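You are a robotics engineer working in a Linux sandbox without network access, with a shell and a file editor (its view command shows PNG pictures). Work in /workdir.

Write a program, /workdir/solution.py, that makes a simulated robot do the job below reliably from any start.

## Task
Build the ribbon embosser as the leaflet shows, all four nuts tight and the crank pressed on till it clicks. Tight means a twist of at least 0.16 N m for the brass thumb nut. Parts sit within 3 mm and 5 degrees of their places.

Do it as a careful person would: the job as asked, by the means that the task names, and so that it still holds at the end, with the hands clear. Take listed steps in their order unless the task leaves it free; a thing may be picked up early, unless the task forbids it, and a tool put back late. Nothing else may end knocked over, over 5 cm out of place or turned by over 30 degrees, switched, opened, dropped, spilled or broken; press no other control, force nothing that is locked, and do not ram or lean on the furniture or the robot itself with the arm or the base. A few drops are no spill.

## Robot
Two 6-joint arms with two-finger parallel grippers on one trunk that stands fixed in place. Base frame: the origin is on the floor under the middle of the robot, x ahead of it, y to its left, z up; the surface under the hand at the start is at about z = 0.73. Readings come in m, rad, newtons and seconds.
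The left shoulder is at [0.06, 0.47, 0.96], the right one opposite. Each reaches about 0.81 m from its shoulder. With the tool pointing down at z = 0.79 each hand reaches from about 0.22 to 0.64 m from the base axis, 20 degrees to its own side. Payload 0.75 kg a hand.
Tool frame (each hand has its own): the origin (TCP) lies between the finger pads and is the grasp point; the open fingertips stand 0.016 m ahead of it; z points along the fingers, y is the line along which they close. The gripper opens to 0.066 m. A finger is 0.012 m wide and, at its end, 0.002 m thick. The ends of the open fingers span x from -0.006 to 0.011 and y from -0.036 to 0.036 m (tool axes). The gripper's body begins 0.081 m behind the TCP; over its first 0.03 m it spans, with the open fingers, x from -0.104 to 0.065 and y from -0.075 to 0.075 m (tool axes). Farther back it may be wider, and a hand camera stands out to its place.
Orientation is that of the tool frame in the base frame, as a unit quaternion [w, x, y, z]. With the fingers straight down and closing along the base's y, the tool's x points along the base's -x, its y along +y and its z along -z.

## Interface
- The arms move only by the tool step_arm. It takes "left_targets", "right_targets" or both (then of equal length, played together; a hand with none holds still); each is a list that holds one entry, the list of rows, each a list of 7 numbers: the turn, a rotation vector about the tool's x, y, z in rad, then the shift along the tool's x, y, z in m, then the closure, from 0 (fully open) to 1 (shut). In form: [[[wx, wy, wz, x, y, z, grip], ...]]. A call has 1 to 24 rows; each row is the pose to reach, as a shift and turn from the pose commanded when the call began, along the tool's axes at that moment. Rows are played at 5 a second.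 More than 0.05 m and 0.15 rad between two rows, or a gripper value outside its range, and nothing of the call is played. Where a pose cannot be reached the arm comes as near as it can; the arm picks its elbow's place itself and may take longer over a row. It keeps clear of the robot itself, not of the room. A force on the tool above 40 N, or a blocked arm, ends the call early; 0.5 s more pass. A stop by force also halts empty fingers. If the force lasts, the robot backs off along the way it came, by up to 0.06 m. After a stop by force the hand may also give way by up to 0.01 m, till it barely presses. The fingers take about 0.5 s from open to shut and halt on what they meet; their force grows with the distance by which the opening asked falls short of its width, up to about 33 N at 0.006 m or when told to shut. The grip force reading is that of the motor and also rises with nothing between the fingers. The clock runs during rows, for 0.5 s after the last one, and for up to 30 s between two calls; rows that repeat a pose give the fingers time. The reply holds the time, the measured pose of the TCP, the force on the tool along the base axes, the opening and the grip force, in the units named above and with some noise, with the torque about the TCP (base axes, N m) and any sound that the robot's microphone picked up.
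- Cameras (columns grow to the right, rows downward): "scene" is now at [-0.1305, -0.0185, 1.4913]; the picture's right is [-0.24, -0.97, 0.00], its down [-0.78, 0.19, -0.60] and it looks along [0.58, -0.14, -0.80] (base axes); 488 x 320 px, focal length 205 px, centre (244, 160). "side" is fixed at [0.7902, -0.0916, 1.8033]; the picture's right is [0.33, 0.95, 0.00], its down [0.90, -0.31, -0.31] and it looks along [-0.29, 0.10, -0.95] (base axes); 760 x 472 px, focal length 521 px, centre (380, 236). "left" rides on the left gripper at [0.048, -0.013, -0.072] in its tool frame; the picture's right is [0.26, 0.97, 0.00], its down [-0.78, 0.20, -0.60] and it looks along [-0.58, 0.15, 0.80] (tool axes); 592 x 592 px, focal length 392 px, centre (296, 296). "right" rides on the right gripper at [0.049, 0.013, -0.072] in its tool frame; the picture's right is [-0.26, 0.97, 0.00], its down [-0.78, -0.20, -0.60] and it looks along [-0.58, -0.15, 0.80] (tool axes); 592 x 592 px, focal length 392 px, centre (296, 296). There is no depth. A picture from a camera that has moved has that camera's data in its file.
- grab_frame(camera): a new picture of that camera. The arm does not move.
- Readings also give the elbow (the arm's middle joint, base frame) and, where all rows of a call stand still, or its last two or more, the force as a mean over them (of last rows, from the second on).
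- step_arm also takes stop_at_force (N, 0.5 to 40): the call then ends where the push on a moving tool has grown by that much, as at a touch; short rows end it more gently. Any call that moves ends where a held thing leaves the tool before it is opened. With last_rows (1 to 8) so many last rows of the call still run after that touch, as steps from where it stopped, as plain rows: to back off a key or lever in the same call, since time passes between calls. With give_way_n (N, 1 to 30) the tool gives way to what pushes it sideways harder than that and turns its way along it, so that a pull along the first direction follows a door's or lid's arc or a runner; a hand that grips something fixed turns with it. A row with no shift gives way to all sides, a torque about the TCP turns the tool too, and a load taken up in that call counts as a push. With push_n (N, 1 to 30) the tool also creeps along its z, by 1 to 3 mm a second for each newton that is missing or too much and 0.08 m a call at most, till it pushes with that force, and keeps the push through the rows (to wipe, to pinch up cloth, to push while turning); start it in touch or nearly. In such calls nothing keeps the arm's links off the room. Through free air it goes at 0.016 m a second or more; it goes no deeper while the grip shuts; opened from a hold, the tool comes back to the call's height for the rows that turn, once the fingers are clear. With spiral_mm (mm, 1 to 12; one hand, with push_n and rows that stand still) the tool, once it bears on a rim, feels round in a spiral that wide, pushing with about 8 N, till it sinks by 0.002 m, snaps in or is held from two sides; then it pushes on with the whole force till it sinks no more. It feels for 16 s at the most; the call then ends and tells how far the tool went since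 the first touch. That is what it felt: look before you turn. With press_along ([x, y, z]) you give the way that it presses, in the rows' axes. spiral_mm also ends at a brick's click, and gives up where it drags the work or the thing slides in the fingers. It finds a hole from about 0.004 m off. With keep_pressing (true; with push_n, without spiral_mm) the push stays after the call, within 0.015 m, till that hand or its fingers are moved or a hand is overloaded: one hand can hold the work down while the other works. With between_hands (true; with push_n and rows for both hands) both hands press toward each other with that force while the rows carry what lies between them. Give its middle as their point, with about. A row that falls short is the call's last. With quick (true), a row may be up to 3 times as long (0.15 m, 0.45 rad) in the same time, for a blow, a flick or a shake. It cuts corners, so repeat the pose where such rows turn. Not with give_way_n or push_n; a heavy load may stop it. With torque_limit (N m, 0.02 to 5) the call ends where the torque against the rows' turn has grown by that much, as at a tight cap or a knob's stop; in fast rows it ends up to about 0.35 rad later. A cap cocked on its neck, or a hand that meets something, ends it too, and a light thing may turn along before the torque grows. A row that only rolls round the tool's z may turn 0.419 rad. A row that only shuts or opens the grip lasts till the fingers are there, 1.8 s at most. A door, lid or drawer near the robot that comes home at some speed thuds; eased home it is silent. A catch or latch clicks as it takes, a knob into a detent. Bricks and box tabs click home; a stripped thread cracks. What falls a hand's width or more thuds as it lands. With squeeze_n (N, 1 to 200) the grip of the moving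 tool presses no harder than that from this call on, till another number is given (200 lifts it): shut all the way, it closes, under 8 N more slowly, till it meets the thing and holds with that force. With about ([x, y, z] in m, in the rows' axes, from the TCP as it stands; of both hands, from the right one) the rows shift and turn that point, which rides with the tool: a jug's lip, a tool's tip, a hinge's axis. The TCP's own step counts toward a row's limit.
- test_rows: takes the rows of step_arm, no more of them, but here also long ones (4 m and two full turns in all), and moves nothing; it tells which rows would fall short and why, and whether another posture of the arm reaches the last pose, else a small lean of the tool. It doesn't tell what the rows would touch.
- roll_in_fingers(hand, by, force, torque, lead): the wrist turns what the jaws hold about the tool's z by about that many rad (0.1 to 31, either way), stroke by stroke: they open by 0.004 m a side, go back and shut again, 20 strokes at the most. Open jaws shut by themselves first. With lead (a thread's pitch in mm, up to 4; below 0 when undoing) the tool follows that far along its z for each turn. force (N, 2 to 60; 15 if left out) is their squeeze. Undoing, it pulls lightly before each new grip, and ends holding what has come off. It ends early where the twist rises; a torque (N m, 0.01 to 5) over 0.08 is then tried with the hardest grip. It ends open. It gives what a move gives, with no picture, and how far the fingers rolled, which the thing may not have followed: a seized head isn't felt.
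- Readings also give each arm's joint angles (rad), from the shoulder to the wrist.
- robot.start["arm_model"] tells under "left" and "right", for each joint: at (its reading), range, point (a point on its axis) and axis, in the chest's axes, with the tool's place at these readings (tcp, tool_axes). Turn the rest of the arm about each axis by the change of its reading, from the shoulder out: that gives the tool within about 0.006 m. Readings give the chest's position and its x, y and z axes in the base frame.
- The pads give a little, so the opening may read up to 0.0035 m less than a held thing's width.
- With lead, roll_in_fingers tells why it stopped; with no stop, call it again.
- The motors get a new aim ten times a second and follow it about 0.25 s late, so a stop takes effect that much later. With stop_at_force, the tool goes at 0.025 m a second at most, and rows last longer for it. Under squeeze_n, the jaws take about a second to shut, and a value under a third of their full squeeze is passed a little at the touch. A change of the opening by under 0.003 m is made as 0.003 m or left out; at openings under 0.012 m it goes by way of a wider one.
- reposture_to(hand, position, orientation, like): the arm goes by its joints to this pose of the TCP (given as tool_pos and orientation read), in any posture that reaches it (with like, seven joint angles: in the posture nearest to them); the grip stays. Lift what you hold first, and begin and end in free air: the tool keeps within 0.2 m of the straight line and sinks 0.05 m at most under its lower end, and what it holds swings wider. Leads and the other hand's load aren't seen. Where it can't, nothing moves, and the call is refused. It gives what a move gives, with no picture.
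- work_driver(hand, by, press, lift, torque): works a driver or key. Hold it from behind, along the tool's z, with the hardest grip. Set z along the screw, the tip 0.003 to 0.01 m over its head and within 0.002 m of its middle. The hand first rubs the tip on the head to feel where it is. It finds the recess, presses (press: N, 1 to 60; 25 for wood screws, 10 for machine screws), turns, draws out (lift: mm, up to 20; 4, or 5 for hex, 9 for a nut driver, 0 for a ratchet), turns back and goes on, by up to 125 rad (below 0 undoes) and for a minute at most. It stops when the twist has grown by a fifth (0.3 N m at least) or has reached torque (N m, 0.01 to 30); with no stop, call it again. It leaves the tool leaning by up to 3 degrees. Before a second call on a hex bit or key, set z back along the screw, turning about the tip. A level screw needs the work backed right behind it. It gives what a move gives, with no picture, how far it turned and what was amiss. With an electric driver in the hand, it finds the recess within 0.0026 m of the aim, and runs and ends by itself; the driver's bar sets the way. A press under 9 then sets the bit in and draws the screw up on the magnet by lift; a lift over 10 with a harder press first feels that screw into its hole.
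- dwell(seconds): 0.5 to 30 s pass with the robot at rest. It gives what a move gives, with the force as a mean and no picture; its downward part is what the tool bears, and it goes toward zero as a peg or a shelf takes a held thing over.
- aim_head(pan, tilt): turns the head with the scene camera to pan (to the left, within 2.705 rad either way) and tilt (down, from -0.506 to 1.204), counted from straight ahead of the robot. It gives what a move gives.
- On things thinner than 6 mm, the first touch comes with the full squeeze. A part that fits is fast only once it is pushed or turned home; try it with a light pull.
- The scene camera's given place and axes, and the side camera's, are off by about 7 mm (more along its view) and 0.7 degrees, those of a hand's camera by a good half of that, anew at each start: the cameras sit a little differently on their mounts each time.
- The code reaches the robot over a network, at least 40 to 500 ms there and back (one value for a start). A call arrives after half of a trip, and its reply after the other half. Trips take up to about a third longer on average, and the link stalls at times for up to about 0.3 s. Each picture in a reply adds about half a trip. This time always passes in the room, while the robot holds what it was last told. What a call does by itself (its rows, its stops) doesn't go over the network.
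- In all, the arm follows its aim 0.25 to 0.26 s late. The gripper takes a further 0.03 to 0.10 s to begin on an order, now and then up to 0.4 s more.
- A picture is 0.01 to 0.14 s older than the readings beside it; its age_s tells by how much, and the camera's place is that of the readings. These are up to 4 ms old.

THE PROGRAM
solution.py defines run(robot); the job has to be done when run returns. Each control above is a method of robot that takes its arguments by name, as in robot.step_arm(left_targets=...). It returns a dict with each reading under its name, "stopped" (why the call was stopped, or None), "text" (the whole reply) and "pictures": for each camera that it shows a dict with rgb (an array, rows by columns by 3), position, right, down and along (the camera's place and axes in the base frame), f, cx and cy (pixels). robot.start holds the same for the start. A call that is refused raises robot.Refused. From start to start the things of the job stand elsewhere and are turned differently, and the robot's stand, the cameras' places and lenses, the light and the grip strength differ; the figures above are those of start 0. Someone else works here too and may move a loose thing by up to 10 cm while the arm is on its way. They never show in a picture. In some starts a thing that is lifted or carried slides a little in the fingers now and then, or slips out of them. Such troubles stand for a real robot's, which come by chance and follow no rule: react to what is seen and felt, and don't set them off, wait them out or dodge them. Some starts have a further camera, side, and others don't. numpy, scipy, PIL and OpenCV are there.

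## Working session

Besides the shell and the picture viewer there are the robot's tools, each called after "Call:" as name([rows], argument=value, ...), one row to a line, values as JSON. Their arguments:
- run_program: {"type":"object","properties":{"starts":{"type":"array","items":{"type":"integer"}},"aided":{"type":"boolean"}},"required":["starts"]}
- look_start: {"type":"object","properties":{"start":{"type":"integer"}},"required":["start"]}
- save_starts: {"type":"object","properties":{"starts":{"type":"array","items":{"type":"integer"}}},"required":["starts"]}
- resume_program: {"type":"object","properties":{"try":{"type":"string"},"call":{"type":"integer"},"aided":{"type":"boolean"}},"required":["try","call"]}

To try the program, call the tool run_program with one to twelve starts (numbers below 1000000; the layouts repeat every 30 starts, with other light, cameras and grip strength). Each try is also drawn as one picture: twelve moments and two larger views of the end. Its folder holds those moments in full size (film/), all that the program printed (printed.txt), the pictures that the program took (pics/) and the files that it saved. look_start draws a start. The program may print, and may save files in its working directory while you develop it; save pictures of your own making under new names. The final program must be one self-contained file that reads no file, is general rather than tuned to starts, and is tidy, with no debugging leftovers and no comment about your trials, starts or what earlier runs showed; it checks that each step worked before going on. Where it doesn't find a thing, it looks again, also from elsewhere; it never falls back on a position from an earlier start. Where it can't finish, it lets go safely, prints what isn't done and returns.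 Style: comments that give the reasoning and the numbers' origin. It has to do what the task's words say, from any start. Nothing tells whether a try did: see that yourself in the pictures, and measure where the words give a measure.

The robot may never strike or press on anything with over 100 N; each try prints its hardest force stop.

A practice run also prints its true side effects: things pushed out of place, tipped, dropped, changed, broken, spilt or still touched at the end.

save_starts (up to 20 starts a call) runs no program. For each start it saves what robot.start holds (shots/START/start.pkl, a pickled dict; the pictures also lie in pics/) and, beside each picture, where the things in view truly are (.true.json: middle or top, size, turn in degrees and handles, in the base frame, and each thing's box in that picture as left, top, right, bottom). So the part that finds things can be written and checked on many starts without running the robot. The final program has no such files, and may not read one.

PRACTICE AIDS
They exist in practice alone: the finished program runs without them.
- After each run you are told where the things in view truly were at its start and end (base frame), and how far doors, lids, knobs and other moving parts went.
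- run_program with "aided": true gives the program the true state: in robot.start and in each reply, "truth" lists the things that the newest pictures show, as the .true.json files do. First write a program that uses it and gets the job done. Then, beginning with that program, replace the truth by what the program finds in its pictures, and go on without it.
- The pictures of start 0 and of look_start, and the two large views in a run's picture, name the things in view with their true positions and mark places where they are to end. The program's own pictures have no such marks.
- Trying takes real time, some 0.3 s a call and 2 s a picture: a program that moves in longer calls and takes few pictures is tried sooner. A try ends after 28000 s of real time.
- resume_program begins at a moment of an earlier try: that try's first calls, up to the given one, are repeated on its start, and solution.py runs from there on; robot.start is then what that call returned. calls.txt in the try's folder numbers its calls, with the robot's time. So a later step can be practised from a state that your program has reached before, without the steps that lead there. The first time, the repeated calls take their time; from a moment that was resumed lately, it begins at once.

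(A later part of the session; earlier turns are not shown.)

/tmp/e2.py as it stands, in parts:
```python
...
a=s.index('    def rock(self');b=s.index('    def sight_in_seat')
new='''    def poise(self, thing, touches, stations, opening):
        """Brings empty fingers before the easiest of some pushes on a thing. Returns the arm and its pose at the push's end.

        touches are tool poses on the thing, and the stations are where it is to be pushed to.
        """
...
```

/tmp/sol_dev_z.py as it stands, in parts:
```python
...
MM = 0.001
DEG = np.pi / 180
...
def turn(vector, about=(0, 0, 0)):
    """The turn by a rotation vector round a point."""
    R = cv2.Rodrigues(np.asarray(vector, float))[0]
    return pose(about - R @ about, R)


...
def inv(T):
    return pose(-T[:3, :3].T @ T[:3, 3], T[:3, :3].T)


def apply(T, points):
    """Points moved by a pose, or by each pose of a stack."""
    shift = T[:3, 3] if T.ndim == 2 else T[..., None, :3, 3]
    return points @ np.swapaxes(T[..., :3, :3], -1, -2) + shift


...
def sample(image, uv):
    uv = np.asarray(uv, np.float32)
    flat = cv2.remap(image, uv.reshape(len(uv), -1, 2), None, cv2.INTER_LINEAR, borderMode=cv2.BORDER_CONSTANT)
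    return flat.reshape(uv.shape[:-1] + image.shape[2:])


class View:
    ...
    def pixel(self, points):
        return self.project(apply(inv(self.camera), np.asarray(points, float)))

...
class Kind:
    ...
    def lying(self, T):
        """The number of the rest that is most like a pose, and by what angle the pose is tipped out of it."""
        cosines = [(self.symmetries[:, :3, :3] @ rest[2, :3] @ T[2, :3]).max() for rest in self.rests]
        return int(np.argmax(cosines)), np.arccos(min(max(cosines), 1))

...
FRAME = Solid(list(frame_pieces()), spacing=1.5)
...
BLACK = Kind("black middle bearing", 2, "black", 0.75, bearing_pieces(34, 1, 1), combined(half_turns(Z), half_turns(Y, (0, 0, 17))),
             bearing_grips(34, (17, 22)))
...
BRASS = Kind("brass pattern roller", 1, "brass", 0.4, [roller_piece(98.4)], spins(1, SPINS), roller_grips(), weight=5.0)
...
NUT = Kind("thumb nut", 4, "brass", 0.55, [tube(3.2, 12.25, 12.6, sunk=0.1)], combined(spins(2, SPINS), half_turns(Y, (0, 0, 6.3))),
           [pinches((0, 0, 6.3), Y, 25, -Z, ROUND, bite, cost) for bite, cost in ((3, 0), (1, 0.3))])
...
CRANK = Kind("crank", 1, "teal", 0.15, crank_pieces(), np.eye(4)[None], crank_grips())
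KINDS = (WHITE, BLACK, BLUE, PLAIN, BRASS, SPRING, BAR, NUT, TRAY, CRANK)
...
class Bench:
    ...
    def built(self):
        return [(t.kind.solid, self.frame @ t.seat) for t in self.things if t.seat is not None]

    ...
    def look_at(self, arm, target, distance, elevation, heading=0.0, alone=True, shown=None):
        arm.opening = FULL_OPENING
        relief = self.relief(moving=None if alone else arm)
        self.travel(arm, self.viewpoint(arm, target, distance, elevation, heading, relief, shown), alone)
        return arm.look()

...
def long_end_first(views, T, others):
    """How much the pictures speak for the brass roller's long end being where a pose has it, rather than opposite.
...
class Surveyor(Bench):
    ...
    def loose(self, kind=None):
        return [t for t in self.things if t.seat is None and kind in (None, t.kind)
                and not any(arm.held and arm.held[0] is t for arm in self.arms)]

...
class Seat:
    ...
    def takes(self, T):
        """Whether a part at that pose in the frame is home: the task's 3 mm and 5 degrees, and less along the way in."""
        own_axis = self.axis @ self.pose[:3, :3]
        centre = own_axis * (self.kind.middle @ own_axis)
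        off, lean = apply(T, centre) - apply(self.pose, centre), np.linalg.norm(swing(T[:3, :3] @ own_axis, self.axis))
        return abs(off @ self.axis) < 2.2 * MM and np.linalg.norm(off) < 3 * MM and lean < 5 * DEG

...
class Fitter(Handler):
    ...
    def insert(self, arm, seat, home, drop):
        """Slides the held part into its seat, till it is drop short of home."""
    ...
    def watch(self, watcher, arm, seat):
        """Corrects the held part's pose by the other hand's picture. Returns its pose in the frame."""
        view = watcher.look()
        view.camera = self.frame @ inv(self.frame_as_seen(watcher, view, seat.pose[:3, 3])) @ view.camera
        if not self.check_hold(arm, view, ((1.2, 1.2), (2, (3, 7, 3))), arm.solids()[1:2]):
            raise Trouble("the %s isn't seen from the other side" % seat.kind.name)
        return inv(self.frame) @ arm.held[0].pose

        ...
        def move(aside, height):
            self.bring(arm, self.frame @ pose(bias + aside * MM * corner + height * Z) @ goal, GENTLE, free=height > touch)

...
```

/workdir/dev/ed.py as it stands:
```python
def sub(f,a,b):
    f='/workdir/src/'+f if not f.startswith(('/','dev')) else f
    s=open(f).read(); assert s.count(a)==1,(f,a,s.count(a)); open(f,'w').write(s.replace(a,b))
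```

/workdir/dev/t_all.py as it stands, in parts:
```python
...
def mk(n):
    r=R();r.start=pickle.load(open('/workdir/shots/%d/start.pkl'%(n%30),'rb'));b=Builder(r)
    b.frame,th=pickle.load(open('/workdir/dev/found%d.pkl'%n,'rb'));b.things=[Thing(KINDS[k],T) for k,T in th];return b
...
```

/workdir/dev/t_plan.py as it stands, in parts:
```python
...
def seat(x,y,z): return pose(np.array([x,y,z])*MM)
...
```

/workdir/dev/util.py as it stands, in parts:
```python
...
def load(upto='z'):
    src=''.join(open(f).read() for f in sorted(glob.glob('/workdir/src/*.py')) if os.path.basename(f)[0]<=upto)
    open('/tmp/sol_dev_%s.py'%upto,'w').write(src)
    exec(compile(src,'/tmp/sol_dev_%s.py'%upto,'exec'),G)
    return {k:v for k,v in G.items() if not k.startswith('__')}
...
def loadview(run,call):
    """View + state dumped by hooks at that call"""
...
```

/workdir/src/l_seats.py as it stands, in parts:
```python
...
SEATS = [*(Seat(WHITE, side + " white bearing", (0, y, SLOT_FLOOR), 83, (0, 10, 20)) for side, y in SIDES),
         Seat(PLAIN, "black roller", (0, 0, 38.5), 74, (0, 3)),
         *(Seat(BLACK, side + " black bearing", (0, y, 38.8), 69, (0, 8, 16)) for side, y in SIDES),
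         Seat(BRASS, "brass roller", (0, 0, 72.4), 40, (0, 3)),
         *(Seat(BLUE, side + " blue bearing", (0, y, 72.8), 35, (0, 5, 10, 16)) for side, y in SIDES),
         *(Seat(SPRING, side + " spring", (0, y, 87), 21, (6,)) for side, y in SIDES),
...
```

```bash
cd /workdir; export OMP_NUM_THREADS=1; cat > /tmp/q1.py <<'E'
import sys;sys.path.insert(0,'/workdir/dev')
from t_all import *
for n in (22,27):
    b=mk(n)
    print(n,[(k.name[:9],len(b.loose(k))) for k in KINDS])
    for t in b.things:
        if t.kind in (CRANK,BLACK,NUT): print(t.kind.name,(inv(b.frame)@t.pose)[:3,3]*1e3,t.kind.lying(t.pose))
E
python3 /tmp/q1.py; ls /tmp/src_c14 /tmp/p*.py
```

```text
22 [('white low', 2), ('black mid', 2), ('blue uppe', 2), ('black pla', 1), ('brass pat', 1), ('red sprin', 2), ('bridge ba', 2), ('thumb nut', 4), ('feed tabl', 2), ('crank', 0)]
black middle bearing [-101.52   33.03   -0.78] (0, np.float64(0.004732846468433872))
black middle bearing [-199.65  253.16   -1.42] (0, np.float64(0.002542055112333232))
thumb nut [  -5.71 -295.85   -1.45] (0, np.float64(0.020505049054585178))
thumb nut [ -95.7  -170.94   -0.71] (0, np.float64(0.008212287326395434))
thumb nut [ -30.85 -150.23   -0.46] (0, np.float64(0.00492345897929461))
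thumb nut [-185.57 -304.48   -0.46] (0, np.float64(0.25972209240399946))
27 [('white low', 2), ('black mid', 1), ('blue uppe', 2), ('black pla', 1), ('brass pat', 1), ('red sprin', 2), ('bridge ba', 2), ('thumb nut', 3), ('feed tabl', 2), ('crank', 1)]
thumb nut [-132.94  -52.17   -1.06] (0, np.float64(0.015821641373745775))
thumb nut [ -45.14 -143.4    -1.63] (0, np.float64(0.005221590418951531))
black middle bearing [-168.32   22.88   -2.05] (0, np.float64(0.0034227209580686094))
crank [ -25.38 -208.87    9.47] (0, np.float64(0.007785394428647215))
thumb nut [-203.94 -121.83   -2.76] (0, np.float64(0.020154691822771395))
/tmp/p.py
/tmp/p1.py
/tmp/p2.py
/tmp/p3.py
/tmp/pl.py

/tmp/src_c14:
a_base.py
b_solid.py
c_view.py
d_hand.py
e_kit.py
f_arm.py
g_room.py
h_bench.py
i_plan.py
j_survey.py
k_handling.py
l_seats.py
m_nuts.py
n_crank.py
z_run.py
```

```bash
cd /workdir; export OMP_NUM_THREADS=1; cat dev/t_drop.py; cat dev/hooks.py; cat dev/tail_b.py; cat dev/tail_f.py
```

```text
# can a part that has fallen at a random place be had?
import sys;sys.path.insert(0,'/workdir/dev')
from t_all import *
def fallen(b,rng,si,near):
    seat=SEATS[si];k=seat.kind
    b.things=[Thing(s.kind,b.frame@s.pose) for s in SEATS[:si]]
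    for t,s in zip(b.things,SEATS): t.seat=s.pose
    rel=b.relief()
    while True:
        xy=rng.uniform([-120,-140],[130,140]) if near else rng.uniform([-150,-300],[130,300])
        if k in(TRAY,CRANK): xy[1]=-abs(xy[1]) if rng.random()<.8 else xy[1]
        r=rng.integers(len(k.rests));T=b.frame@pose(np.r_[xy,MAT_TOP]*MM)@turn(rng.uniform(0,7)*Z)@k.rests[r]
        p=apply(T,k.points)
        if (rel.at(p)<apply(b.frame,MAT_TOP*MM*Z)[2]+rel.rise(p)+2*MM).all(): break
    t=Thing(k,T);b.things.append(t);return seat,t,xy,r
if __name__=='__main__':
  rng=np.random.default_rng(int(sys.argv[1]));t00=time.time()
  while time.time()-t00<float(sys.argv[2]):
    n=rng.choice([0,22,27,35,66,103,137,170,206,238,249]);b=mk(n);si=rng.choice([1,4,7,9,11,15,17,17,17,18,18])
    seat,t,xy,r=fallen(b,rng,si,True);t0=time.time()
    try: b.choose(seat.kind,seat.stations(b.frame));ok='ok'
    except Trouble: ok='FAIL'
    print(ok,seat.kind.name,'frame',(b.frame[:2,3]*1e3).round(),'at',xy.round(),'rest',r,'%.0fs'%(time.time()-t0),flush=True)

# ---- development hooks
import pickle,time,sys
np.set_printoptions(precision=2,suppress=True,linewidth=200)
_LOG=open('log.txt','w');_B=[None]
def log(*a): print('%d'%CALLS[0],*a,file=_LOG,flush=True)
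CALLS=[0]
class Counting:
    def __init__(s,r): s.r=r;s.start=r.start;s.Refused=r.Refused;s.last=r.start;s.truth=r.start.get('truth')
    def __getattr__(s,n):
        f=getattr(s.r,n)
        def g(**k):
            r=f(**k);CALLS[0]+=1
            if 'clock' in r and 'left_tool_pos' in r: s.last=r
            if r.get('truth'): s.truth=r['truth']
            t=r.get('text','')
            extra=[l for l in t.split('\n') if l and "joints allow a turn" not in l and "stops so far" not in l and not l.startswith(('clock','left_','right_','chest','head','picture'))]
            if (extra or r.get('stopped')) and n!='grab_frame': log('  TEXT',n,r.get('stopped'),extra)
            return r
        return g
def snapshot(b):
    K={id(v):k for k,v in globals().items() if isinstance(v,Kind)}
    return dict(frame=b.frame,things=[dict(t.__dict__,kind=K[id(t.kind)],views=[],guesses=[]) for t in b.things],
        arms=[{k:(v if k!='held' or v is None else (b.things.index(v[0]),v[1])) for k,v in a.__dict__.items() if k not in('robot','reply','last_view')} for a in b.arms],
        sightings=[(b.arms.index(s[0]),)+s[1:] for s in b.sightings],extra={k:v for k,v in b.__dict__.items() if k not in('frame','things','arms','sightings','robot','busy_with')})
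def restore(b,d):
    b.frame=d['frame'];b.things=[];b.__dict__.update(d['extra'])
    for t in d['things']:
        k=globals()[t['kind']];n=Thing(k,None);n.__dict__.update(t,kind=k,setbacks=n.setbacks);b.things.append(n)
    for a,s in zip(b.arms,d['arms']):
        a.__dict__.update(s);a.origin=s.get('origin',a.command)
        if a.held: a.held=(b.things[a.held[0]],a.held[1])
    b.sightings=[(b.arms[s[0]],)+s[1:] for s in d['sightings']]
_look=Arm.look
def look(s):
    v=_look(s);b=_B[0]
    pickle.dump(dict(pic=dict(rgb=cv2.imencode('.png',v.rgb.astype(np.uint8))[1],f=v.f,cx=v.centre[0]+.5,cy=v.centre[1]+.5,position=v.given[:3,3],right=v.given[:3,0],down=v.given[:3,1],along=v.given[:3,2]),call=CALLS[0],side=s.side,camera=v.camera,given=v.given,q=v.q,width=s.width,tool=s.pose,truth=s.robot.truth,state=snapshot(b)),open('view%04d.pkl'%CALLS[0],'wb'))
    return v
Arm.look=look
_find=find
def find(view,solid,guess,prior,*a,**k):
    f=_find(view,solid,guess,prior,*a,**k);e=f.pose@inv(guess)
    if sys._getframe(2).f_code.co_name!='sight_in_seat' or sys._getframe(1).f_code.co_name=='frame_as_seen': log('  find %s score %.2f n %d shift %s turn %s'%(sys._getframe(1).f_code.co_name,f.score,f.count,(f.pose[:3,3]-guess[:3,3])*1e3,to_twist(e)[:3]/DEG))
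    return f
_grip=Arm.grip
def grip(s,o,**k):
    _grip(s,o,**k)
    if o==0 and sys._getframe(1).f_code.co_name!='tighten': log('  grip width %.1f force %.1f'%(s.width*1e3,s.reply[s.side+'_finger_force']),'miss',s.pose[:3,:3].T@(s.tool(s.aim)[:3,3]-s.pose[:3,3])*1e3,'lean %.0f'%(np.arccos(-s.pose[2,2])/DEG))
Arm.grip=grip
def tr(b,name):
    return [(t['centre'],t['yaw'],t['tilt']) for t in b.robot.truth if name in t['name']]
def wrench(a): return np.r_[a.reply[a.side+'_contact_force']],np.r_[a.reply[a.side+'_wrist_torque']]
_play=Arm.play;_DUMP=open('plays.pkl','wb')
def play(s,c,**k):
    r=False
    try: _play(s,c,**k);r=True
    finally: pickle.dump(dict(call=CALLS[0],side=s.side,command=s.command,aim=s.aim,q=s.q,push=s.push,wrench=np.r_[wrench(s)],width=s.width,held=s.held is not None,ok=r),_DUMP);_DUMP.flush()
    if sys._getframe(2).f_code.co_name in('screw_down','tighten','wind_down') and s.opening==0: log('   st',apply(inv(_B[0].frame)@s.pose,TIP)*1e3,'w %.1f tw %.2f d %.0f'%(s.width*1e3,twist(s),(s.command-s.q)[5]*1e3))
Arm.play=play

def wrap(cls,name,fn):
    old=getattr(cls,name)
    def new(*a,**k):
        r=old(*a,**k);fn(r,*a,**k);return r
    setattr(cls,name,new)
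def held_at(b,a):
    P=inv(b.frame)@a.pose@a.held[1];return P[:3,3]*1e3
wrap(Handler,'bring',lambda r,b,a,T,step=0,free=True: free or log('   bring',held_at(b,a),'miss',r*1e3,wrench(a)[0]))
wrap(Arm,'press',lambda r,a,T,f,*t: log('   press',np.round(f,1),'tip',apply(inv(_B[0].frame)@a.pose,TIP)*1e3,'w %.1f'%(a.width*1e3),*wrench(a)))
def _chosen(r,b,kind,goals):
    t,a,n,sy,st=r;log('PLAN',kind.name,apply(inv(b.frame),t.middle)*1e3,a.side,'grip',n,'goal %d'%goals.index(st) if st in goals else apply(inv(b.frame),st.pose[:3,3])*1e3)
wrap(Handler,'choose',_chosen)
wrap(Handler,'fetch',lambda r,b,k,g: log('FETCHED goal',g.index(r[1]),'drop',r[1].drop*1e3,'q',r[0].joints(r[2]@inv(r[0].held[1]))))
def _sis(f,b,a,v,t,seat,hi):
    home=seat.pose
    e=f.pose@inv(home);log(' HOME? %.2f n %d'%(f.score,f.count),(apply(f.pose,t.kind.middle)-apply(home,t.kind.middle))*1e3,to_twist(e)[:3]/DEG)
wrap(Fitter,"sight_in_seat",_sis)
wrap(NutRunner,'gauge',lambda r,b,*a: log(' GAUGE %.1f'%(r[0]*1e3),r[1]*1e3,[(t['centre'],t['yaw']) for t in (b.robot.truth or []) if 'nut' in t['name'] and np.linalg.norm(t['centre']-apply(b.frame,a[2].pose[:3,3]))<0.025]))
_bs=best_stroke
def best_stroke(*a):
    r=_bs(*a);log('STROKE',r[0].side,'lean %.0f arc %d'%(np.arccos(-r[1][0][2,2])/DEG,7.5*len(r[1])-7.5),r[0].joints(r[1][[0,-1]]).ravel());return r
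def _surv(r,b,near=None): log('SURVEY',len(b.things),[(t.kind.name[:7],*(apply(inv(b.frame),t.middle)*1e3).round().astype(int).tolist(),round(float(t.votes))) for t in b.loose() if near is None or np.linalg.norm((t.middle-near)[:2])<0.13])
wrap(Surveyor,'survey',_surv)
wrap(Surveyor,'follow_mat',lambda r,b,*a: log('MAT',b.frame[:3,3]*1e3,b.frame_in_doubt))
wrap(Fitter,'poise',lambda r,b,t,*a: log('POISE',t.kind.name,r[0].side,r[1][:3,2]))
wrap(Handler,'sidestep',lambda r,b,a: r and log('SIDESTEP',r*1e3))
_T=Trouble.__init__
def _ti(s,m): Exception.__init__(s,m);log('TROUBLE',m)
Trouble.__init__=_ti
wrap(Fitter,'watch',lambda T,b,w,a,seat: log(' WATCH',(T[:3,3]-seat.pose[:3,3])*1e3,'lean',np.arcsin(T[:2,2])/DEG,'yaw %.1f'%(np.arcsin(T[0,1])/DEG)))

KT={'white lower bearing':WHITE,'black middle bearing':BLACK,'blue upper bearing':BLUE,'red buffer spring':SPRING,'bridge bar':BAR,'feed table':TRAY,'black plain roller':PLAIN,'brass pattern roller':BRASS,'brass thumb nut':NUT}
def from_truth(b,tr):
    c=[t for t in tr if t['name']=='black plain roller']
    for t in tr:
        k=KT.get(t['name'])
        if k is None: continue
        c=np.array(t['centre']);yaw=t['yaw']*DEG+(np.pi/2 if k in(WHITE,BLACK,BLUE,TRAY,BAR) else 0)
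        T=pose(c) if k is PLAIN else pose(c+[0,.011,0]) if k is BRASS else pose([c[0],c[1],t['foot_top_z'][0]])@turn(yaw*Z)
        n=Thing(k,T)
        if all(np.linalg.norm(o.middle-n.middle)>0.012 for o in b.things): b.things.append(n)
def save(b,name): pickle.dump(snapshot(b),open('state_%s_%d.pkl'%(name,CALLS[0]),'wb'));log('SAVED',name,CALLS[0])
def begin(robot,cls):
    c=Counting(robot)
    if 'left' in robot.start.get('pictures',{}) and 'right' in robot.start['pictures'] and robot.start.get('clock',9)<1:
        b=_B[0]=cls(c);return b,False
    c.start=pickle.load(open('/workdir/shots/24/start.pkl','rb'));b=_B[0]=cls(c)
    f=open('/workdir/dev/resume.txt').read().strip()
    restore(b,pickle.load(open(f,'rb')));CALLS[0]=int(f.split('_')[-1][:-4]);return b,True
def attempt(b,seat):
    try: b.fill(seat);log('DONE',seat.name,'t %.0f'%b.robot.last['clock']);return True
    except Trouble as e:
        print('FAILED',e);log('FAILED',seat.name)
        with contextlib.suppress(Trouble,b.robot.Refused): b.empty_hands()
        b.busy_with=None
    finally: save(b,'job')
def run(robot):
    b,resumed=begin(robot,Builder)
    b.get_ready();log('READY',b.frame[:3,3]*1e3,*(a.errors[:6]/DEG for a in b.arms));b.survey();save(b,'surveyed')
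    fails=0
    for seat in SEATS:
        if not attempt(b,seat):
            fails+=1
            break
    b.empty_hands()
```

```bash
cd /workdir; export OMP_NUM_THREADS=1; (timeout 500 python3 dev/t_drop.py 1 400 > /tmp/td1.txt 2>&1 &) ; cat dev/tabstat.py; grep -h -B7 -A3 "WATCH" runs/04[0-3]*/log.txt | grep -E "WATCH|bring|DONE|TROUBLE" | sed -n 1,90p
```

```text
import re,sys,glob
for d in sorted(glob.glob('/workdir/runs/%s_*'%sys.argv[1])):
    line=''
    for l in open(d+'/log.txt'):
        w=l.replace('[',' ').replace(']',' ').split()
        if len(w)<2: continue
        if w[1]=='PLAN' and w[2]=='feed': line+=' P%s %s g%s%s'%(w[0],w[7][0],w[9],'' if w[10]=='goal' else 's')
        elif not line: continue
        elif w[1]=='FETCHED': line+=' F%s q2=%s'%(w[3],w[8])
        elif w[1]=='WATCH' and float(w[4])<15.5: line+=' (%.1f %.1f %.1f|%.0f %.0f)'%tuple(map(float,w[2:5]+w[6:8]))
        elif w[1]=='HOME?': line+=' H%s(%.1f %.1f %.1f)%.0f°'%(w[2][1:],*map(float,w[5:8]),(float(w[8])**2+float(w[9])**2)**.5)
        elif w[1]=='TROUBLE': line+=' X'
        elif w[1] in('DONE','FAILED'): print(d[-3:],w[2],line[:330]);line=''
1006  WATCH [ 4.83  4.36 20.68] lean [  4.35 -18.21] yaw -0.1
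1008  WATCH [-3.44 -0.11 16.71] lean [  5.19 -18.19] yaw 0.1
1010    bring [46.47  0.59 26.99] miss [-1.57  0.62 -1.07] [-0.6 -1.7  3.2]
1011    bring [46.27 -0.06 20.19] miss [ 0.13 -0.24  0.91] [-13.8  -6.    6.7]
1012    bring [46.39  0.4  18.51] miss [-0.79  0.1  -1.91] [-10.1  -3.6   7. ]
1013  WATCH [0.14 0.45 5.96] lean [  5.01 -18.71] yaw 0.3
1056  WATCH [-2.41 -4.48 22.07] lean [-6.28  7.14] yaw 0.4
1058  WATCH [ 0.42 -2.27 18.82] lean [-6.52  7.21] yaw 0.4
1060    bring [-46.07  -0.51  24.94] miss [ 1.17 -0.7  -1.73] [-5.3 -4.9  4.3]
1061    bring [-45.58  -0.55  22.08] miss [-0.81  0.86 -0.99] [-6.1 -6.   6.2]
1062    bring [-45.41  -0.28  19.28] miss [-0.19 -0.22 -2.68] [-5.9 -5.4  5.5]
1063  WATCH [ 0.8  -0.17  6.57] lean [-6.8   6.96] yaw 0.7
1066 DONE near feed table t 2541
```

```bash
cd /workdir; ls -d runs/03[1-9]* runs/04[0-3]* | tr '\n' ' '; echo; cat > /tmp/q2.py <<'E'
import glob,re
import numpy as np
for f in sorted(glob.glob('/workdir/runs/0[34]*/log.txt')):
    L=[l.replace('[',' ').replace(']',' ').split() for l in open(f) if 'WATCH' in l or ' bring ' in l]
    for i,w in enumerate(L):
        if w[1]=='WATCH' and i>=4 and all(L[i-k][1]=='bring' for k in (1,2,3)) and L[i-4][1]=='WATCH':
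            lean=np.sin(np.radians(np.abs(np.array(L[i-4][6:8],float))))
            touch=11.5+lean@[10,15]
            z=[float(L[i-k][4])-12.6 for k in (3,2,1)]
            print(f[14:26],'touch %.1f'%touch,'z rel touch',np.round(np.array(z)-touch,1),'watch %.1f'%(float(w[4])-touch),'OK' if float(w[4])<touch-6.8 else 'rim', w[2:4],w[6:8],L[i-4][6:8])
E
python3 /tmp/q2.py
```

```text
runs/031_start300 runs/031_start302 runs/031_start305 runs/031_start306 runs/031_start313 runs/031_start317 runs/031_start320 runs/031_start322 runs/031_start326 runs/031_start327 runs/032_start317 runs/033_start317 runs/034_start330 runs/034_start352 runs/034_start357 runs/035_start357 runs/036_start357 runs/037_start357 runs/038_start357 runs/039_start357 runs/040_start357 runs/041_start330 runs/042_start361 runs/042_start372 runs/043_start361 runs/043_start40 runs/043_start53 
030_start24/ touch 16.9 z rel touch [-3.2 -8.4 -9.4] watch -7.2 OK ['-0.51', '1.17'] ['7.71', '-16.89'] ['7.12', '-16.05']
030_start24/ touch 16.9 z rel touch [-2.5 -9.2 -9.5] watch -7.5 OK ['-0.57', '0.87'] ['7.62', '-16.22'] ['7.22', '-15.94']
030_start24/ touch 16.8 z rel touch [-3.7 -8.7 -8.9] watch -6.7 rim ['-0.12', '1.35'] ['7.53', '-16.48'] ['7.03', '-15.95']
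030_start24/ touch 16.9 z rel touch [ -1.6  -8.4 -10.1] watch -7.9 OK ['-0.37', '0.68'] ['7.34', '-16.54'] ['6.91', '-16.27']
030_start24/ touch 14.0 z rel touch [-3.5 -5.3 -9.4] watch -7.4 OK ['0.13', '1.34'] ['-7.46', '-5.28'] ['-6.76', '-4.89']
031_start300 touch 16.8 z rel touch [ -3.1  -8.1 -11.7] watch -11.1 OK ['0.64', '0.65'] ['6.35', '-16.98'] ['6.53', '-16.16']
031_start300 touch 14.3 z rel touch [ -4.1  -5.4 -10.3] watch -9.7 OK ['0.98', '0.66'] ['-6.35', '-7.9'] ['-6.38', '-6.64']
031_start302 touch 14.0 z rel touch [-3.1 -8.3 -8.3] watch -8.4 OK ['1.05', '-0.49'] ['5.43', '-6.15'] ['5.34', '-6.07']
031_start302 touch 13.9 z rel touch [-2.1 -4.5 -9.9] watch -9.6 OK ['0.63', '-0.39'] ['-6.71', '5.6'] ['-6.35', '5.02']
031_start305 touch 15.6 z rel touch [ -3.4  -6.7 -10.7] watch -10.4 OK ['-0.39', '-1.49'] ['5.64', '12.02'] ['5.38', '12.26']
031_start305 touch 15.8 z rel touch [-4.3 -5.7 -9.9] watch -8.3 OK ['0.97', '0.51'] ['-7.55', '-14.16'] ['-6.73', '-12.16']
031_start306 touch 14.1 z rel touch [-3.2 -4.3 -4.6] watch -4.2 rim ['1.85', '0.3'] ['6.6', '-6.72'] ['6.2', '-5.86']
031_start306 touch 14.3 z rel touch [-1.4 -1.5 -3.9] watch -3.3 rim ['2.23', '3.21'] ['6.65', '-8.2'] ['6.85', '-6.25']
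031_start306 touch 14.5 z rel touch [-3.7 -5.4 -9.6] watch -9.3 OK ['0.56', '-0.59'] ['7.16', '-7.41'] ['6.88', '-7.']
031_start306 touch 14.5 z rel touch [ -5.3  -6.  -10.9] watch -9.6 OK ['0.86', '0.36'] ['-7.', '-8.83'] ['-6.94', '-6.9']
031_start313 touch 16.6 z rel touch [-0.8 -7.  -8.7] watch -9.1 OK ['-0.13', '-0.05'] ['5.16', '-16.04'] ['5.43', '-15.95']
031_start313 touch 14.1 z rel touch [-3.  -4.9 -9.4] watch -7.0 OK ['0.67', '0.35'] ['-5.17', '-9.79'] ['-6.07', '-5.98']
031_start317 touch 14.4 z rel touch [ -4.9  -7.8 -10.2] watch -9.7 OK ['0.57', '0.01'] ['6.15', '-7.14'] ['6.47', '-6.68']
031_start317 touch 14.2 z rel touch [-4.7 -4.8 -8. ] watch -7.1 OK ['1.18', '0.07'] ['-6.68', '7.44'] ['-6.14', '6.34']
031_start320 touch 14.2 z rel touch [-1.9 -3.7 -5.9] watch -3.3 rim ['-0.15', '2.41'] ['6.56', '-10.55'] ['6.', '-6.22']
031_start320 touch 14.3 z rel touch [-0.9 -2.3 -4.3] watch -3.4 rim ['-0.01', '2.35'] ['6.54', '-8.91'] ['5.89', '-6.63']
031_start320 touch 14.4 z rel touch [-2.8 -2.8 -3.1] watch -3.1 rim ['1.6', '1.81'] ['5.99', '-7.93'] ['6.02', '-7.06']
031_start320 touch 14.4 z rel touch [-1.1 -2.2 -4.1] watch -3.4 rim ['1.7', '2.61'] ['6.32', '-8.71'] ['6.14', '-7.15']
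031_start320 touch 14.2 z rel touch [-0.9 -2.3 -4.5] watch -3.7 rim ['1.45', '2.07'] ['5.36', '-9.09'] ['5.66', '-6.75']
031_start320 touch 14.2 z rel touch [-3.  -5.2 -8.5] watch -5.6 rim ['0.23', '-0.55'] ['8.49', '-10.84'] ['6.38', '-5.98']
031_start320 touch 14.4 z rel touch [-1.3 -3.9 -5.9] watch -3.5 rim ['-0.12', '2.44'] ['7.54', '-10.86'] ['6.36', '-6.73']
031_start320 touch 14.3 z rel touch [-3.7 -4.3 -4.5] watch -4.9 rim ['1.51', '-0.45'] ['6.46', '-7.02'] ['6.', '-6.84']
031_start320 touch 14.4 z rel touch [-1.9 -2.4 -6.5] watch -3.5 rim ['-0.47', '3.16'] ['6.98', '-12.62'] ['6.28', '-6.93']
031_start320 touch 14.3 z rel touch [ -3.7  -7.7 -12.3] watch -12.4 OK ['0.3', '-0.72'] ['4.94', '-6.83'] ['5.15', '-7.23']
031_start320 touch 14.0 z rel touch [-0.9 -0.9 -3.7] watch -1.4 rim ['1.29', '-4.27'] ['-7.', '-0.39'] ['-7.36', '-4.55']
031_start320 touch 13.9 z rel touch [0.6 0.4 0.5] watch 0.6 rim ['3.46', '-4.03'] ['-7.23', '-3.82'] ['-6.69', '-4.91']
031_start320 touch 14.0 z rel touch [0.5 0.4 0.2] watch 0.5 rim ['2.2', '-4.57'] ['-7.47', '-3.7'] ['-7.05', '-5.01']
031_start320 touch 14.0 z rel touch [0.5 0.5 0.4] watch 0.4 rim ['2.92', '-3.8'] ['-7.45', '-3.56'] ['-7.41', '-4.77']
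031_start320 touch 14.0 z rel touch [0.5 0.4 0.1] watch 0.3 rim ['1.64', '-4.75'] ['-7.55', '-3.59'] ['-7.12', '-4.67']
031_start326 touch 15.6 z rel touch [ -4.8  -6.  -11.8] watch -10.9 OK ['1.64', '-3.65'] ['6.71', '11.09'] ['6.08', '11.56']
031_start326 touch 15.4 z rel touch [ -3.3  -6.4 -12.8] watch -12.5 OK ['0.91', '-2.8'] ['6.71', '10.65'] ['5.98', '11.06']
031_start326 touch 14.1 z rel touch [-2.5 -4.2 -9.2] watch -8.4 OK ['1.76', '-1.17'] ['-5.28', '5.26'] ['-5.57', '6.06']
034_start352 touch 14.1 z rel touch [ -3.3  -4.5 -10.5] watch -10.3 OK ['0.92', '0.95'] ['7.11', '5.56'] ['7.05', '5.35']
034_start352 touch 13.9 z rel touch [ -4.   -6.5 -10.8] watch -10.4 OK ['1.19', '-0.87'] ['-6.49', '4.21'] ['-6.41', '4.81']
041_start330 touch 17.1 z rel touch [ -2.7  -9.5 -11.2] watch -11.1 OK ['0.14', '0.45'] ['5.01', '-18.71'] ['5.19', '-18.19']
041_start330 touch 14.5 z rel touch [-2.2 -5.  -7.8] watch -7.9 OK ['0.8', '-0.17'] ['-6.8', '6.96'] ['-6.52', '7.21']
```

```bash
cd /workdir; cat dev/ed.py; cat > /tmp/p4.py <<'E'
import sys;sys.path.insert(0,'/workdir/dev')
from ed import sub
sub('l_seats',"""            move(0.3, seat.depth - 3 * MM)
            move(-0.5, drop - 0.5 * MM)
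            off = self.watch(watcher, arm, seat)[:3, 3] - home[:3, 3]
            if off[2] < touch - 6.8 * MM and np.abs(off[:2]).max() < 3 * MM:        # no rim is under the foot
                break
""","""            move(0.3, seat.depth - 3 * MM)
            off = self.watch(watcher, arm, seat)[:3, 3] - home[:3, 3]
            if off[2] < touch - 2.5 * MM:       # else it is on the rim, and pushing on would roll it in the fingers
                move(-0.5, drop - 0.5 * MM)
                off = self.watch(watcher, arm, seat)[:3, 3] - home[:3, 3]
            if off[2] < touch - 6.8 * MM and np.abs(off[:2]).max() < 3 * MM:        # no rim is under the foot
                break
""")
sub('l_seats',"""        return abs(off @ self.axis) < 2.2 * MM and np.linalg.norm(off) < 3 * MM and lean < 5 * DEG
""","""        right_way_round = self.kind is not BRASS or T[1, 1] > 0
        return abs(off @ self.axis) < 2.2 * MM and np.linalg.norm(off) < 3 * MM and lean < 5 * DEG and right_way_round
""")
sub('l_seats',"""    def inspect(self, arm, thing, seat, highest):
""","""    def end_for_end(self, thing, T):
        \"\"\"The seated brass roller's pose, turned round if a look at both its ends plainly shows the long one on the left.\"\"\"
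        T, evidence = self.frame @ T, 0.0
        for arm in self.arms[::-1]:
            view = self.look_at(arm, apply(T, arm.sign * 80 * MM * Y), 0.15, 60 * DEG)
            evidence += long_end_first([view], T, [(FRAME, self.frame)] + self.built())
            if evidence > 10:
                break
        return inv(self.frame) @ T @ turn((evidence < -10) * np.pi * Z)

    def inspect(self, arm, thing, seat, highest):
""")
sub('l_seats',"""                if seat.takes(fit.pose):
                    return fit.pose
""","""                if seat.takes(fit.pose):
                    return self.end_for_end(thing, fit.pose) if seat.kind is BRASS else fit.pose
""")
E
python3 /tmp/p4.py; ls runs/041_start330 | head -30; grep -n "DONE" runs/041_start330/log.txt runs/043_start*/log.txt | head -60
```

```text
def sub(f,a,b):
    f='/workdir/src/'+f if not f.startswith(('/','dev')) else f
    s=open(f).read(); assert s.count(a)==1,(f,a,s.count(a)); open(f,'w').write(s.replace(a,b))
calls.txt
film.png
log.txt
plays.pkl
printed.txt
solution.py
state_job_1037.pkl
state_job_1066.pkl
state_job_1103.pkl
view0993.pkl
view0995.pkl
view1000.pkl
view1003.pkl
view1005.pkl
view1006.pkl
view1008.pkl
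view1013.pkl
view1019.pkl
view1022.pkl
view1024.pkl
view1026.pkl
view1035.pkl
view1037.pkl
view1039.pkl
view1042.pkl
view1044.pkl
view1049.pkl
view1053.pkl
view1055.pkl
view1056.pkl
runs/041_start330/log.txt:39:1037 DONE far feed table t 2479
runs/041_start330/log.txt:69:1066 DONE near feed table t 2541
runs/041_start330/log.txt:97:1103 DONE crank t 2624Traceback (most recent call last):
  File "/tmp/p4.py", line 3, in <module>
    sub('l_seats',"""            move(0.3, seat.depth - 3 * MM)
    ~~~^^^^^^^^^^^^^^^^^^^^^^^^^^^^^^^^^^^^^^^^^^^^^^^^^^^^^^^^
                move(-0.5, drop - 0.5 * MM)
                ^^^^^^^^^^^^^^^^^^^^^^^^^^^
    ...<9 lines>...
                    break
                    ^^^^^
    """)
    ^^^^
  File "/workdir/dev/ed.py", line 3, in sub
    s=open(f).read(); assert s.count(a)==1,(f,a,s.count(a)); open(f,'w').write(s.replace(a,b))
      ~~~~^^^
FileNotFoundError: [Errno 2] No such file or directory: '/workdir/src/l_seats'
```

```bash
cd /workdir; export OMP_NUM_THREADS=1; sed -i "s/'l_seats'/'l_seats.py'/" /tmp/p4.py; python3 /tmp/p4.py; cat > /tmp/q3.py <<'E'
import sys;sys.path.insert(0,'/workdir/dev')
from util import *
globals().update(load('z'))
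out=[]
for d in sorted(glob.glob('/workdir/runs/03[1-9]_*')+glob.glob('/workdir/runs/04[0-3]_*')):
    n=0
    for f in sorted(glob.glob(d+'/view*.pkl')):
        v=pickle.load(open(f,'rb'))
        if 'pic' not in v: break
        th=v['state']['things']
        if not any(t['kind']=='BRASS' and t['seat'] is not None for t in th): continue
        if any(t['kind']=='CRANK' and (t['seat'] is not None) for t in th): continue
        if any(a['held'] for a in v['state']['arms']): continue
        fr=v['state']['frame'];T=fr@SEATS[5].pose
        for sign in (1,-1):
            p=apply(inv(v['camera']),apply(T,sign*88*MM*Y))
            if 0.1<p[2]<0.22 and np.abs(p[:2]/p[2]).max()<0.6 and sign*(apply(inv(fr),v['camera'][:3,3])[1])>0.03 and n<8:
                view=loadview(d,v['call'])
                if sample(view.free,view.pixel(apply(T,sign*88*MM*Y)[None]))[0]<0.9: continue
                others=[(FRAME,fr)]+[(t['kind'].solid,fr@t['seat']) for t in view.things if t['seat'] is not None and t['kind'] is not BRASS]
                e=long_end_first([view],T,others);n+=1
                print(d[-12:],v['call'],sign,'dist %.2f'%p[2],len(others),'ev %.1f'%e,flush=True)
E
timeout 400 python3 /tmp/q3.py; awk '{k=$2" "$3; n[k]++; if($1=="FAIL")f[k]++} END{for(k in n)print k,n[k],f[k]+0}' /tmp/td1.txt
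```

```text
031_start300 299 1 dist 0.16 6 ev 5.7
031_start300 301 1 dist 0.13 6 ev 9.1
031_start300 344 -1 dist 0.15 7 ev 14.5
031_start300 374 1 dist 0.16 8 ev -1.3
031_start300 495 1 dist 0.20 9 ev 12.6
031_start300 531 1 dist 0.21 9 ev 9.4
031_start300 533 1 dist 0.19 9 ev 11.4
031_start300 588 1 dist 0.21 9 ev 7.5
031_start302 274 1 dist 0.15 6 ev 10.6
031_start302 314 -1 dist 0.15 7 ev 15.2
031_start302 471 -1 dist 0.17 8 ev 13.2
031_start302 473 -1 dist 0.15 8 ev 23.8
031_start302 515 1 dist 0.17 9 ev -3.1
031_start302 539 -1 dist 0.18 10 ev 9.9
031_start302 910 1 dist 0.21 15 ev 6.8
031_start302 955 -1 dist 0.12 16 ev 25.2
031_start305 278 1 dist 0.15 6 ev -1.9
031_start305 301 -1 dist 0.16 7 ev 25.6
031_start305 343 1 dist 0.15 8 ev -3.4
031_start305 371 -1 dist 0.16 9 ev 19.0
031_start305 395 1 dist 0.16 10 ev 2.2
031_start305 420 -1 dist 0.18 11 ev 14.3
031_start305 527 1 dist 0.17 14 ev 5.5
031_start305 544 1 dist 0.16 14 ev 2.5
031_start306 292 1 dist 0.15 6 ev 6.0
031_start306 326 -1 dist 0.15 7 ev -2.5
031_start306 353 1 dist 0.17 8 ev 9.4
031_start306 355 1 dist 0.15 8 ev 10.5
031_start306 501 1 dist 0.18 9 ev 10.4
031_start306 526 -1 dist 0.16 10 ev 11.8
031_start306 632 1 dist 0.18 13 ev 5.2
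031_start306 654 1 dist 0.17 13 ev 3.4
031_start313 295 1 dist 0.15 6 ev 1.5
031_start313 336 -1 dist 0.15 7 ev 8.1
031_start313 365 1 dist 0.16 8 ev -1.4
031_start313 412 -1 dist 0.16 9 ev 10.7
031_start313 414 -1 dist 0.15 9 ev 17.0
031_start313 416 -1 dist 0.14 9 ev 25.5
031_start313 418 -1 dist 0.17 9 ev 21.7
031_start313 422 -1 dist 0.16 9 ev 16.9
031_start317 340 1 dist 0.16 6 ev 8.0
031_start317 342 1 dist 0.13 6 ev 9.3
031_start317 345 -1 dist 0.16 7 ev 23.7
031_start317 347 -1 dist 0.14 7 ev 24.7
031_start317 365 -1 dist 0.15 7 ev 12.8
031_start317 431 1 dist 0.16 8 ev 12.6
031_start317 433 1 dist 0.16 8 ev 9.0
031_start317 460 -1 dist 0.17 9 ev 12.0
031_start320 325 1 dist 0.16 6 ev -1.5
031_start320 351 -1 dist 0.14 7 ev 23.7
031_start320 380 1 dist 0.16 8 ev -2.0
031_start320 448 -1 dist 0.15 9 ev 24.8
031_start320 471 1 dist 0.18 10 ev 2.8
031_start320 494 -1 dist 0.16 11 ev 25.6
031_start320 626 1 dist 0.15 14 ev 6.7
031_start320 644 1 dist 0.15 14 ev 6.4
031_start322 312 1 dist 0.15 6 ev 11.2
031_start322 352 -1 dist 0.15 7 ev 20.4
031_start322 354 -1 dist 0.13 7 ev 17.2
031_start322 402 1 dist 0.16 8 ev 5.1
031_start322 404 1 dist 0.15 8 ev 9.0
031_start322 406 1 dist 0.16 8 ev 13.2
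031_start322 409 1 dist 0.15 8 ev 12.7
031_start322 413 1 dist 0.15 8 ev 12.0
031_start326 271 1 dist 0.15 6 ev -3.3
031_start326 275 -1 dist 0.18 7 ev 6.9
031_start326 277 -1 dist 0.16 7 ev 8.5
031_start326 293 -1 dist 0.15 7 ev 17.5
031_start326 320 1 dist 0.16 8 ev 8.9
031_start326 322 1 dist 0.15 8 ev 9.5
031_start326 421 1 dist 0.17 10 ev 1.4
031_start326 445 -1 dist 0.17 11 ev 10.3
032_start317 1074 -1 dist 0.13 18 ev -5.3
032_start317 1086 -1 dist 0.12 18 ev -11.0
032_start317 1096 -1 dist 0.12 18 ev 7.5
033_start317 1074 -1 dist 0.13 18 ev -9.2
033_start317 1082 -1 dist 0.13 18 ev -4.3
033_start317 1094 -1 dist 0.14 18 ev 8.2
034_start330 327 1 dist 0.17 6 ev 8.2
034_start330 369 -1 dist 0.15 7 ev 7.1
034_start330 397 1 dist 0.13 8 ev 7.1
034_start330 406 1 dist 0.13 8 ev 8.6
034_start330 434 -1 dist 0.12 9 ev 6.0
034_start330 444 -1 dist 0.12 9 ev 3.1
034_start330 485 1 dist 0.17 10 ev 0.3
034_start330 511 -1 dist 0.17 11 ev 2.8
034_start352 335 1 dist 0.16 6 ev 6.2
034_start352 378 -1 dist 0.15 7 ev 17.5
034_start352 442 1 dist 0.13 8 ev 9.1
034_start352 452 1 dist 0.13 8 ev 8.1
034_start352 454 1 dist 0.15 8 ev 10.7
034_start352 457 1 dist 0.16 8 ev 14.1
034_start352 459 1 dist 0.14 8 ev 14.2
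034_start352 497 -1 dist 0.10 9 ev 23.3
041_start330 1022 1 dist 0.19 16 ev 9.7
041_start330 1026 1 dist 0.16 16 ev 10.4
041_start330 1066 1 dist 0.12 17 ev 12.4
041_start330 1093 -1 dist 0.13 18 ev -5.5
041_start330 1103 -1 dist 0.14 18 ev 5.9
blue upper 3 3
white lower 4 0
red spring 6 0
black middle 4 1
bridge bar 7 2
feed table 13 2
crank frame 9 5
thumb nut 11 3
```

```bash
cd /workdir; sed -i 's/if evidence > 10:/if evidence > 8:/; s/turn((evidence < -10) \* np.pi \* Z)/turn((evidence < -8) * np.pi * Z)/' src/l_seats.py; sort /tmp/td1.txt; for f in runs/04[456]*/printed.txt; do echo $f; grep -v ": done" $f; done
```

```text
FAIL black middle bearing frame [514. -47.] at [122.   4.] rest 0 1s
FAIL blue upper bearing frame [460.  -2.] at [92. 30.] rest 1 1s
FAIL blue upper bearing frame [514. -47.] at [ 81. -86.] rest 2 1s
FAIL blue upper bearing frame [554.  -4.] at [ 95. -19.] rest 5 1s
FAIL bridge bar frame [457.  -4.] at [120.  41.] rest 1 0s
FAIL bridge bar frame [560. -46.] at [95. 65.] rest 0 0s
FAIL crank frame [457.  -4.] at [-101. -121.] rest 1 1s
FAIL crank frame [466. -44.] at [  73. -126.] rest 1 1s
FAIL crank frame [466. -44.] at [120. -63.] rest 3 1s
FAIL crank frame [514. -47.] at [116.  87.] rest 2 1s
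FAIL crank frame [558.  50.] at [ 111. -139.] rest 2 1s
FAIL feed table frame [561. -98.] at [109. -48.] rest 3 2s
FAIL feed table frame [562.  -3.] at [109. -53.] rest 3 2s
FAIL thumb nut frame [514. -47.] at [109.  37.] rest 0 1s
FAIL thumb nut frame [514. -47.] at [127. -26.] rest 1 2s
FAIL thumb nut frame [558.  50.] at [121.  41.] rest 0 1s
ok black middle bearing frame [457.  -4.] at [-89. 130.] rest 0 0s
ok black middle bearing frame [466. -44.] at [  34. -131.] rest 0 0s
ok black middle bearing frame [554.  -4.] at [118. -97.] rest 2 0s
ok bridge bar frame [ 557. -150.] at [-48. 130.] rest 0 0s
ok bridge bar frame [457.  -4.] at [  70. -133.] rest 0 0s
ok bridge bar frame [514. -47.] at [-100.  -64.] rest 0 0s
ok bridge bar frame [558.  50.] at [ 24. 131.] rest 0 0s
ok bridge bar frame [562.  -3.] at [-115.   91.] rest 1 1s
ok crank frame [457.  -4.] at [-115.  -94.] rest 2 1s
ok crank frame [560. -46.] at [ -22. -133.] rest 6 0s
ok crank frame [561. -98.] at [ -46. -128.] rest 1 0s
ok crank frame [562.  -3.] at [   6. -135.] rest 3 0s
ok feed table frame [ 557. -150.] at [ 106. -113.] rest 3 5s
ok feed table frame [457.  -4.] at [  88. -126.] rest 1 0s
ok feed table frame [457.  -4.] at [ -68. -138.] rest 0 0s
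ok feed table frame [457.  -4.] at [ 43. 125.] rest 1 1s
ok feed table frame [466. -44.] at [ -15. -133.] rest 1 0s
ok feed table frame [514. -47.] at [  88. -111.] rest 1 0s
ok feed table frame [558.  50.] at [  85. -121.] rest 2 1s
ok feed table frame [560. -46.] at [-107.  -81.] rest 2 0s
ok feed table frame [560. -46.] at [-114. -107.] rest 0 0s
ok feed table frame [561. -98.] at [ 109. -100.] rest 2 2s
ok feed table frame [562.  -3.] at [-104.  -91.] rest 0 0s
ok red spring frame [457.  -4.] at [-116.  -55.] rest 0 0s
ok red spring frame [457.  -4.] at [-12. 103.] rest 1 1s
ok red spring frame [514. -47.] at [101. -82.] rest 0 0s
ok red spring frame [554.  -4.] at [ -57. -119.] rest 1 1s
ok red spring frame [558.  50.] at [-99.  42.] rest 1 1s
ok red spring frame [562.  -3.] at [  69. -122.] rest 1 0s
ok thumb nut frame [457.  -4.] at [-73.  49.] rest 1 0s
ok thumb nut frame [460.  -2.] at [ 95. 118.] rest 1 0s
ok thumb nut frame [514. -47.] at [  -5. -123.] rest 0 0s
ok thumb nut frame [514. -47.] at [-21. 123.] rest 0 0s
ok thumb nut frame [558.  50.] at [ 33. 117.] rest 1 0s
ok thumb nut frame [560. -46.] at [ 118. -100.] rest 1 0s
ok thumb nut frame [562.  -3.] at [ -67. -103.] rest 1 0s
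ok thumb nut frame [562.  -3.] at [-99. 120.] rest 1 0s
ok white lower bearing frame [514. -47.] at [-94. -30.] rest 3 1s
ok white lower bearing frame [554.  -4.] at [  98. -102.] rest 3 1s
ok white lower bearing frame [558.  50.] at [ -24. -134.] rest 1 1s
ok white lower bearing frame [558.  50.] at [ -29. -124.] rest 0 0s
runs/044_start391/printed.txt
The embosser is built.
runs/044_start393/printed.txt
1068 s, left bridge bar: no bridge bar is to be had
1631 s, near left nut: no thumb nut is to be had
2066 s, far right nut: no thumb nut is to be had
2249 s, far right nut: no thumb nut is to be had
2386 s, far right nut: no thumb nut is to be had
2556 s, far right nut: no thumb nut is to be had
2706 s, far right nut: no thumb nut is to be had
2855 s, far right nut: no thumb nut is to be had
3006 s, far right nut: no thumb nut is to be had
Stopped, for the far right nut can't be fitted. Not done: far right nut, near right nut, far feed table, near feed table, crank.
runs/044_start398/printed.txt
 297 s, left white bearing: the white lower bearing sits too far askew in the fingers
 365 s, left white bearing: the white lower bearing is no longer where it was
The embosser is built.
runs/044_start399/printed.txt
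The embosser is built.
runs/044_start400/printed.txt
 219 s, left white bearing: the left white bearing sticks on its way in
The embosser is built.
runs/044_start404/printed.txt
 221 s, left white bearing: the left white bearing sticks on its way in
 279 s, left white bearing: the white lower bearing sits too far askew in the fingers
solution.py:1367: RuntimeWarning: invalid value encountered in scalar subtract
  costs[key] += own.min() - before
The embosser is built.
runs/044_start408/printed.txt
 296 s, left white bearing: the left white bearing sticks on its way in
 390 s, right white bearing: the white lower bearing is no longer where it was
 653 s, right white bearing: the right white bearing sticks on its way in
The embosser is built.
runs/044_start411/printed.txt
 346 s, right white bearing: the right arm: stopped in row 11 (right hand): the force on the tool passed its limit at 40 N (the readings are from after the stop); the commanded pose is now the measured one
The embosser is built.
runs/044_start413/printed.txt
The embosser is built.
runs/044_start418/printed.txt
1437 s, near left nut: the thumb nut is no longer where it was
2075 s, near right nut: the thumb nut sits too far askew in the fingers
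2169 s, near right nut: the thumb nut sits too far askew in the fingers
2744 s, crank: the right arm: stopped in row 4 (right hand): the held thing left the tool; the commanded pose is now the measured one
3052 s, crank: no crank is to be had
3460 s, crank: no crank is to be had
3813 s, crank: no crank is to be had
4154 s, crank: no crank is to be had
4517 s, crank: no crank is to be had
4910 s, crank: no crank is to be had
Stopped, for the crank can't be fitted. Not done: crank.
runs/045_start423/printed.txt
The embosser is built.
runs/045_start424/printed.txt
 280 s, left white bearing: the white lower bearing sits too far askew in the fingers
2231 s, far feed table: the far feed table doesn't go in
2373 s, near feed table: the feed table isn't seen in the fingers
2376 s, near feed table: the left arm: stopped in row 7 (left hand): the force on the tool passed its limit at 44 N (the readings are from after the stop); the commanded pose is now the measured one
2458 s, near feed table: the fingers didn't shut on the feed table as they should
2646 s, near feed table: the near feed table doesn't go in
2864 s, near feed table: the near feed table doesn't go in
3182 s, near feed table: the fingers didn't shut on the feed table as they should
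3448 s, near feed table: no feed table is to be had
Stopped, for the near feed table can't be fitted. Not done: near feed table, crank.
runs/045_start427/printed.txt
The embosser is built.
runs/045_start431/printed.txt
 788 s, right blue bearing: the fingers didn't shut on the blue upper bearing as they should
The embosser is built.
runs/045_start435/printed.txt
 322 s, right white bearing: the white lower bearing is no longer where it was
 992 s, right bridge bar: the right arm: stopped in row 19 (right hand): the held thing left the tool; the commanded pose is now the measured one
The embosser is built.
runs/045_start436/printed.txt
 449 s, right black bearing: the black middle bearing is no longer where it was
2005 s, far feed table: the right arm: stopped in row 5 (right hand): the force on the tool passed its limit at 40 N (the readings are from after the stop); the commanded pose is now the measured one
2045 s, near feed table: the right arm: stopped in row 7 (right hand): the held thing left the tool; the commanded pose is now the measured one
2312 s, near feed table: no feed table is to be had
2592 s, near feed table: no feed table is to be had
2628 s, near feed table: the near feed table isn't seen home
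2905 s, near feed table: the feed table is no longer where it was
3137 s, near feed table: no feed table is to be had
3305 s, near feed table: the feed table is no longer where it was
Stopped, for the near feed table can't be fitted. Not done: near feed table, crank.
runs/045_start439/printed.txt
 410 s, left black bearing: the black middle bearing is no longer where it was
The embosser is built.
runs/045_start445/printed.txt
 381 s, black roller: the left arm: stopped in row 12 (left hand): the held thing left the tool; the commanded pose is now the measured one
2292 s, near feed table: the right arm: stopped in row 5 (right hand): the held thing left the tool; the commanded pose is now the measured one
2554 s, near feed table: a straight move would leave the left arm's reach
The embosser is built.
runs/045_start448/printed.txt
 552 s, left black bearing: the left black bearing sticks on its way in
2014 s, near right nut: the thumb nut sits too far askew in the fingers
The embosser is built.
runs/045_start449/printed.txt
1555 s, far right nut: the right arm: stopped in row 8 (right hand): the held thing left the tool; the commanded pose is now the measured one
1897 s, near right nut: the near right nut isn't seen on its stud
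2304 s, far feed table: the feed table isn't seen in the fingers
The embosser is built.
runs/046_start450/printed.txt
 572 s, right black bearing: the black middle bearing is no longer where it was
The embosser is built.
runs/046_start452/printed.txt
2171 s, far feed table: the far feed table doesn't go in
2310 s, near feed table: the right arm: stopped in row 11 (right hand): the held thing left the tool; the commanded pose is now the measured one
2363 s, near feed table: the right arm: stopped in row 14 (right hand): the held thing left the tool; the commanded pose is now the measured one
2490 s, crank: the crank isn't seen on its shaft
2582 s, crank: the crank isn't seen in the fingers
2583 s, crank: no free way for the right arm
2584 s, crank: no free way for the right arm
2586 s, crank: no free way for the right arm
2587 s, crank: no free way for the right arm
2588 s, crank: no free way for the right arm
Stopped, for the crank can't be fitted. Not done: crank.
```

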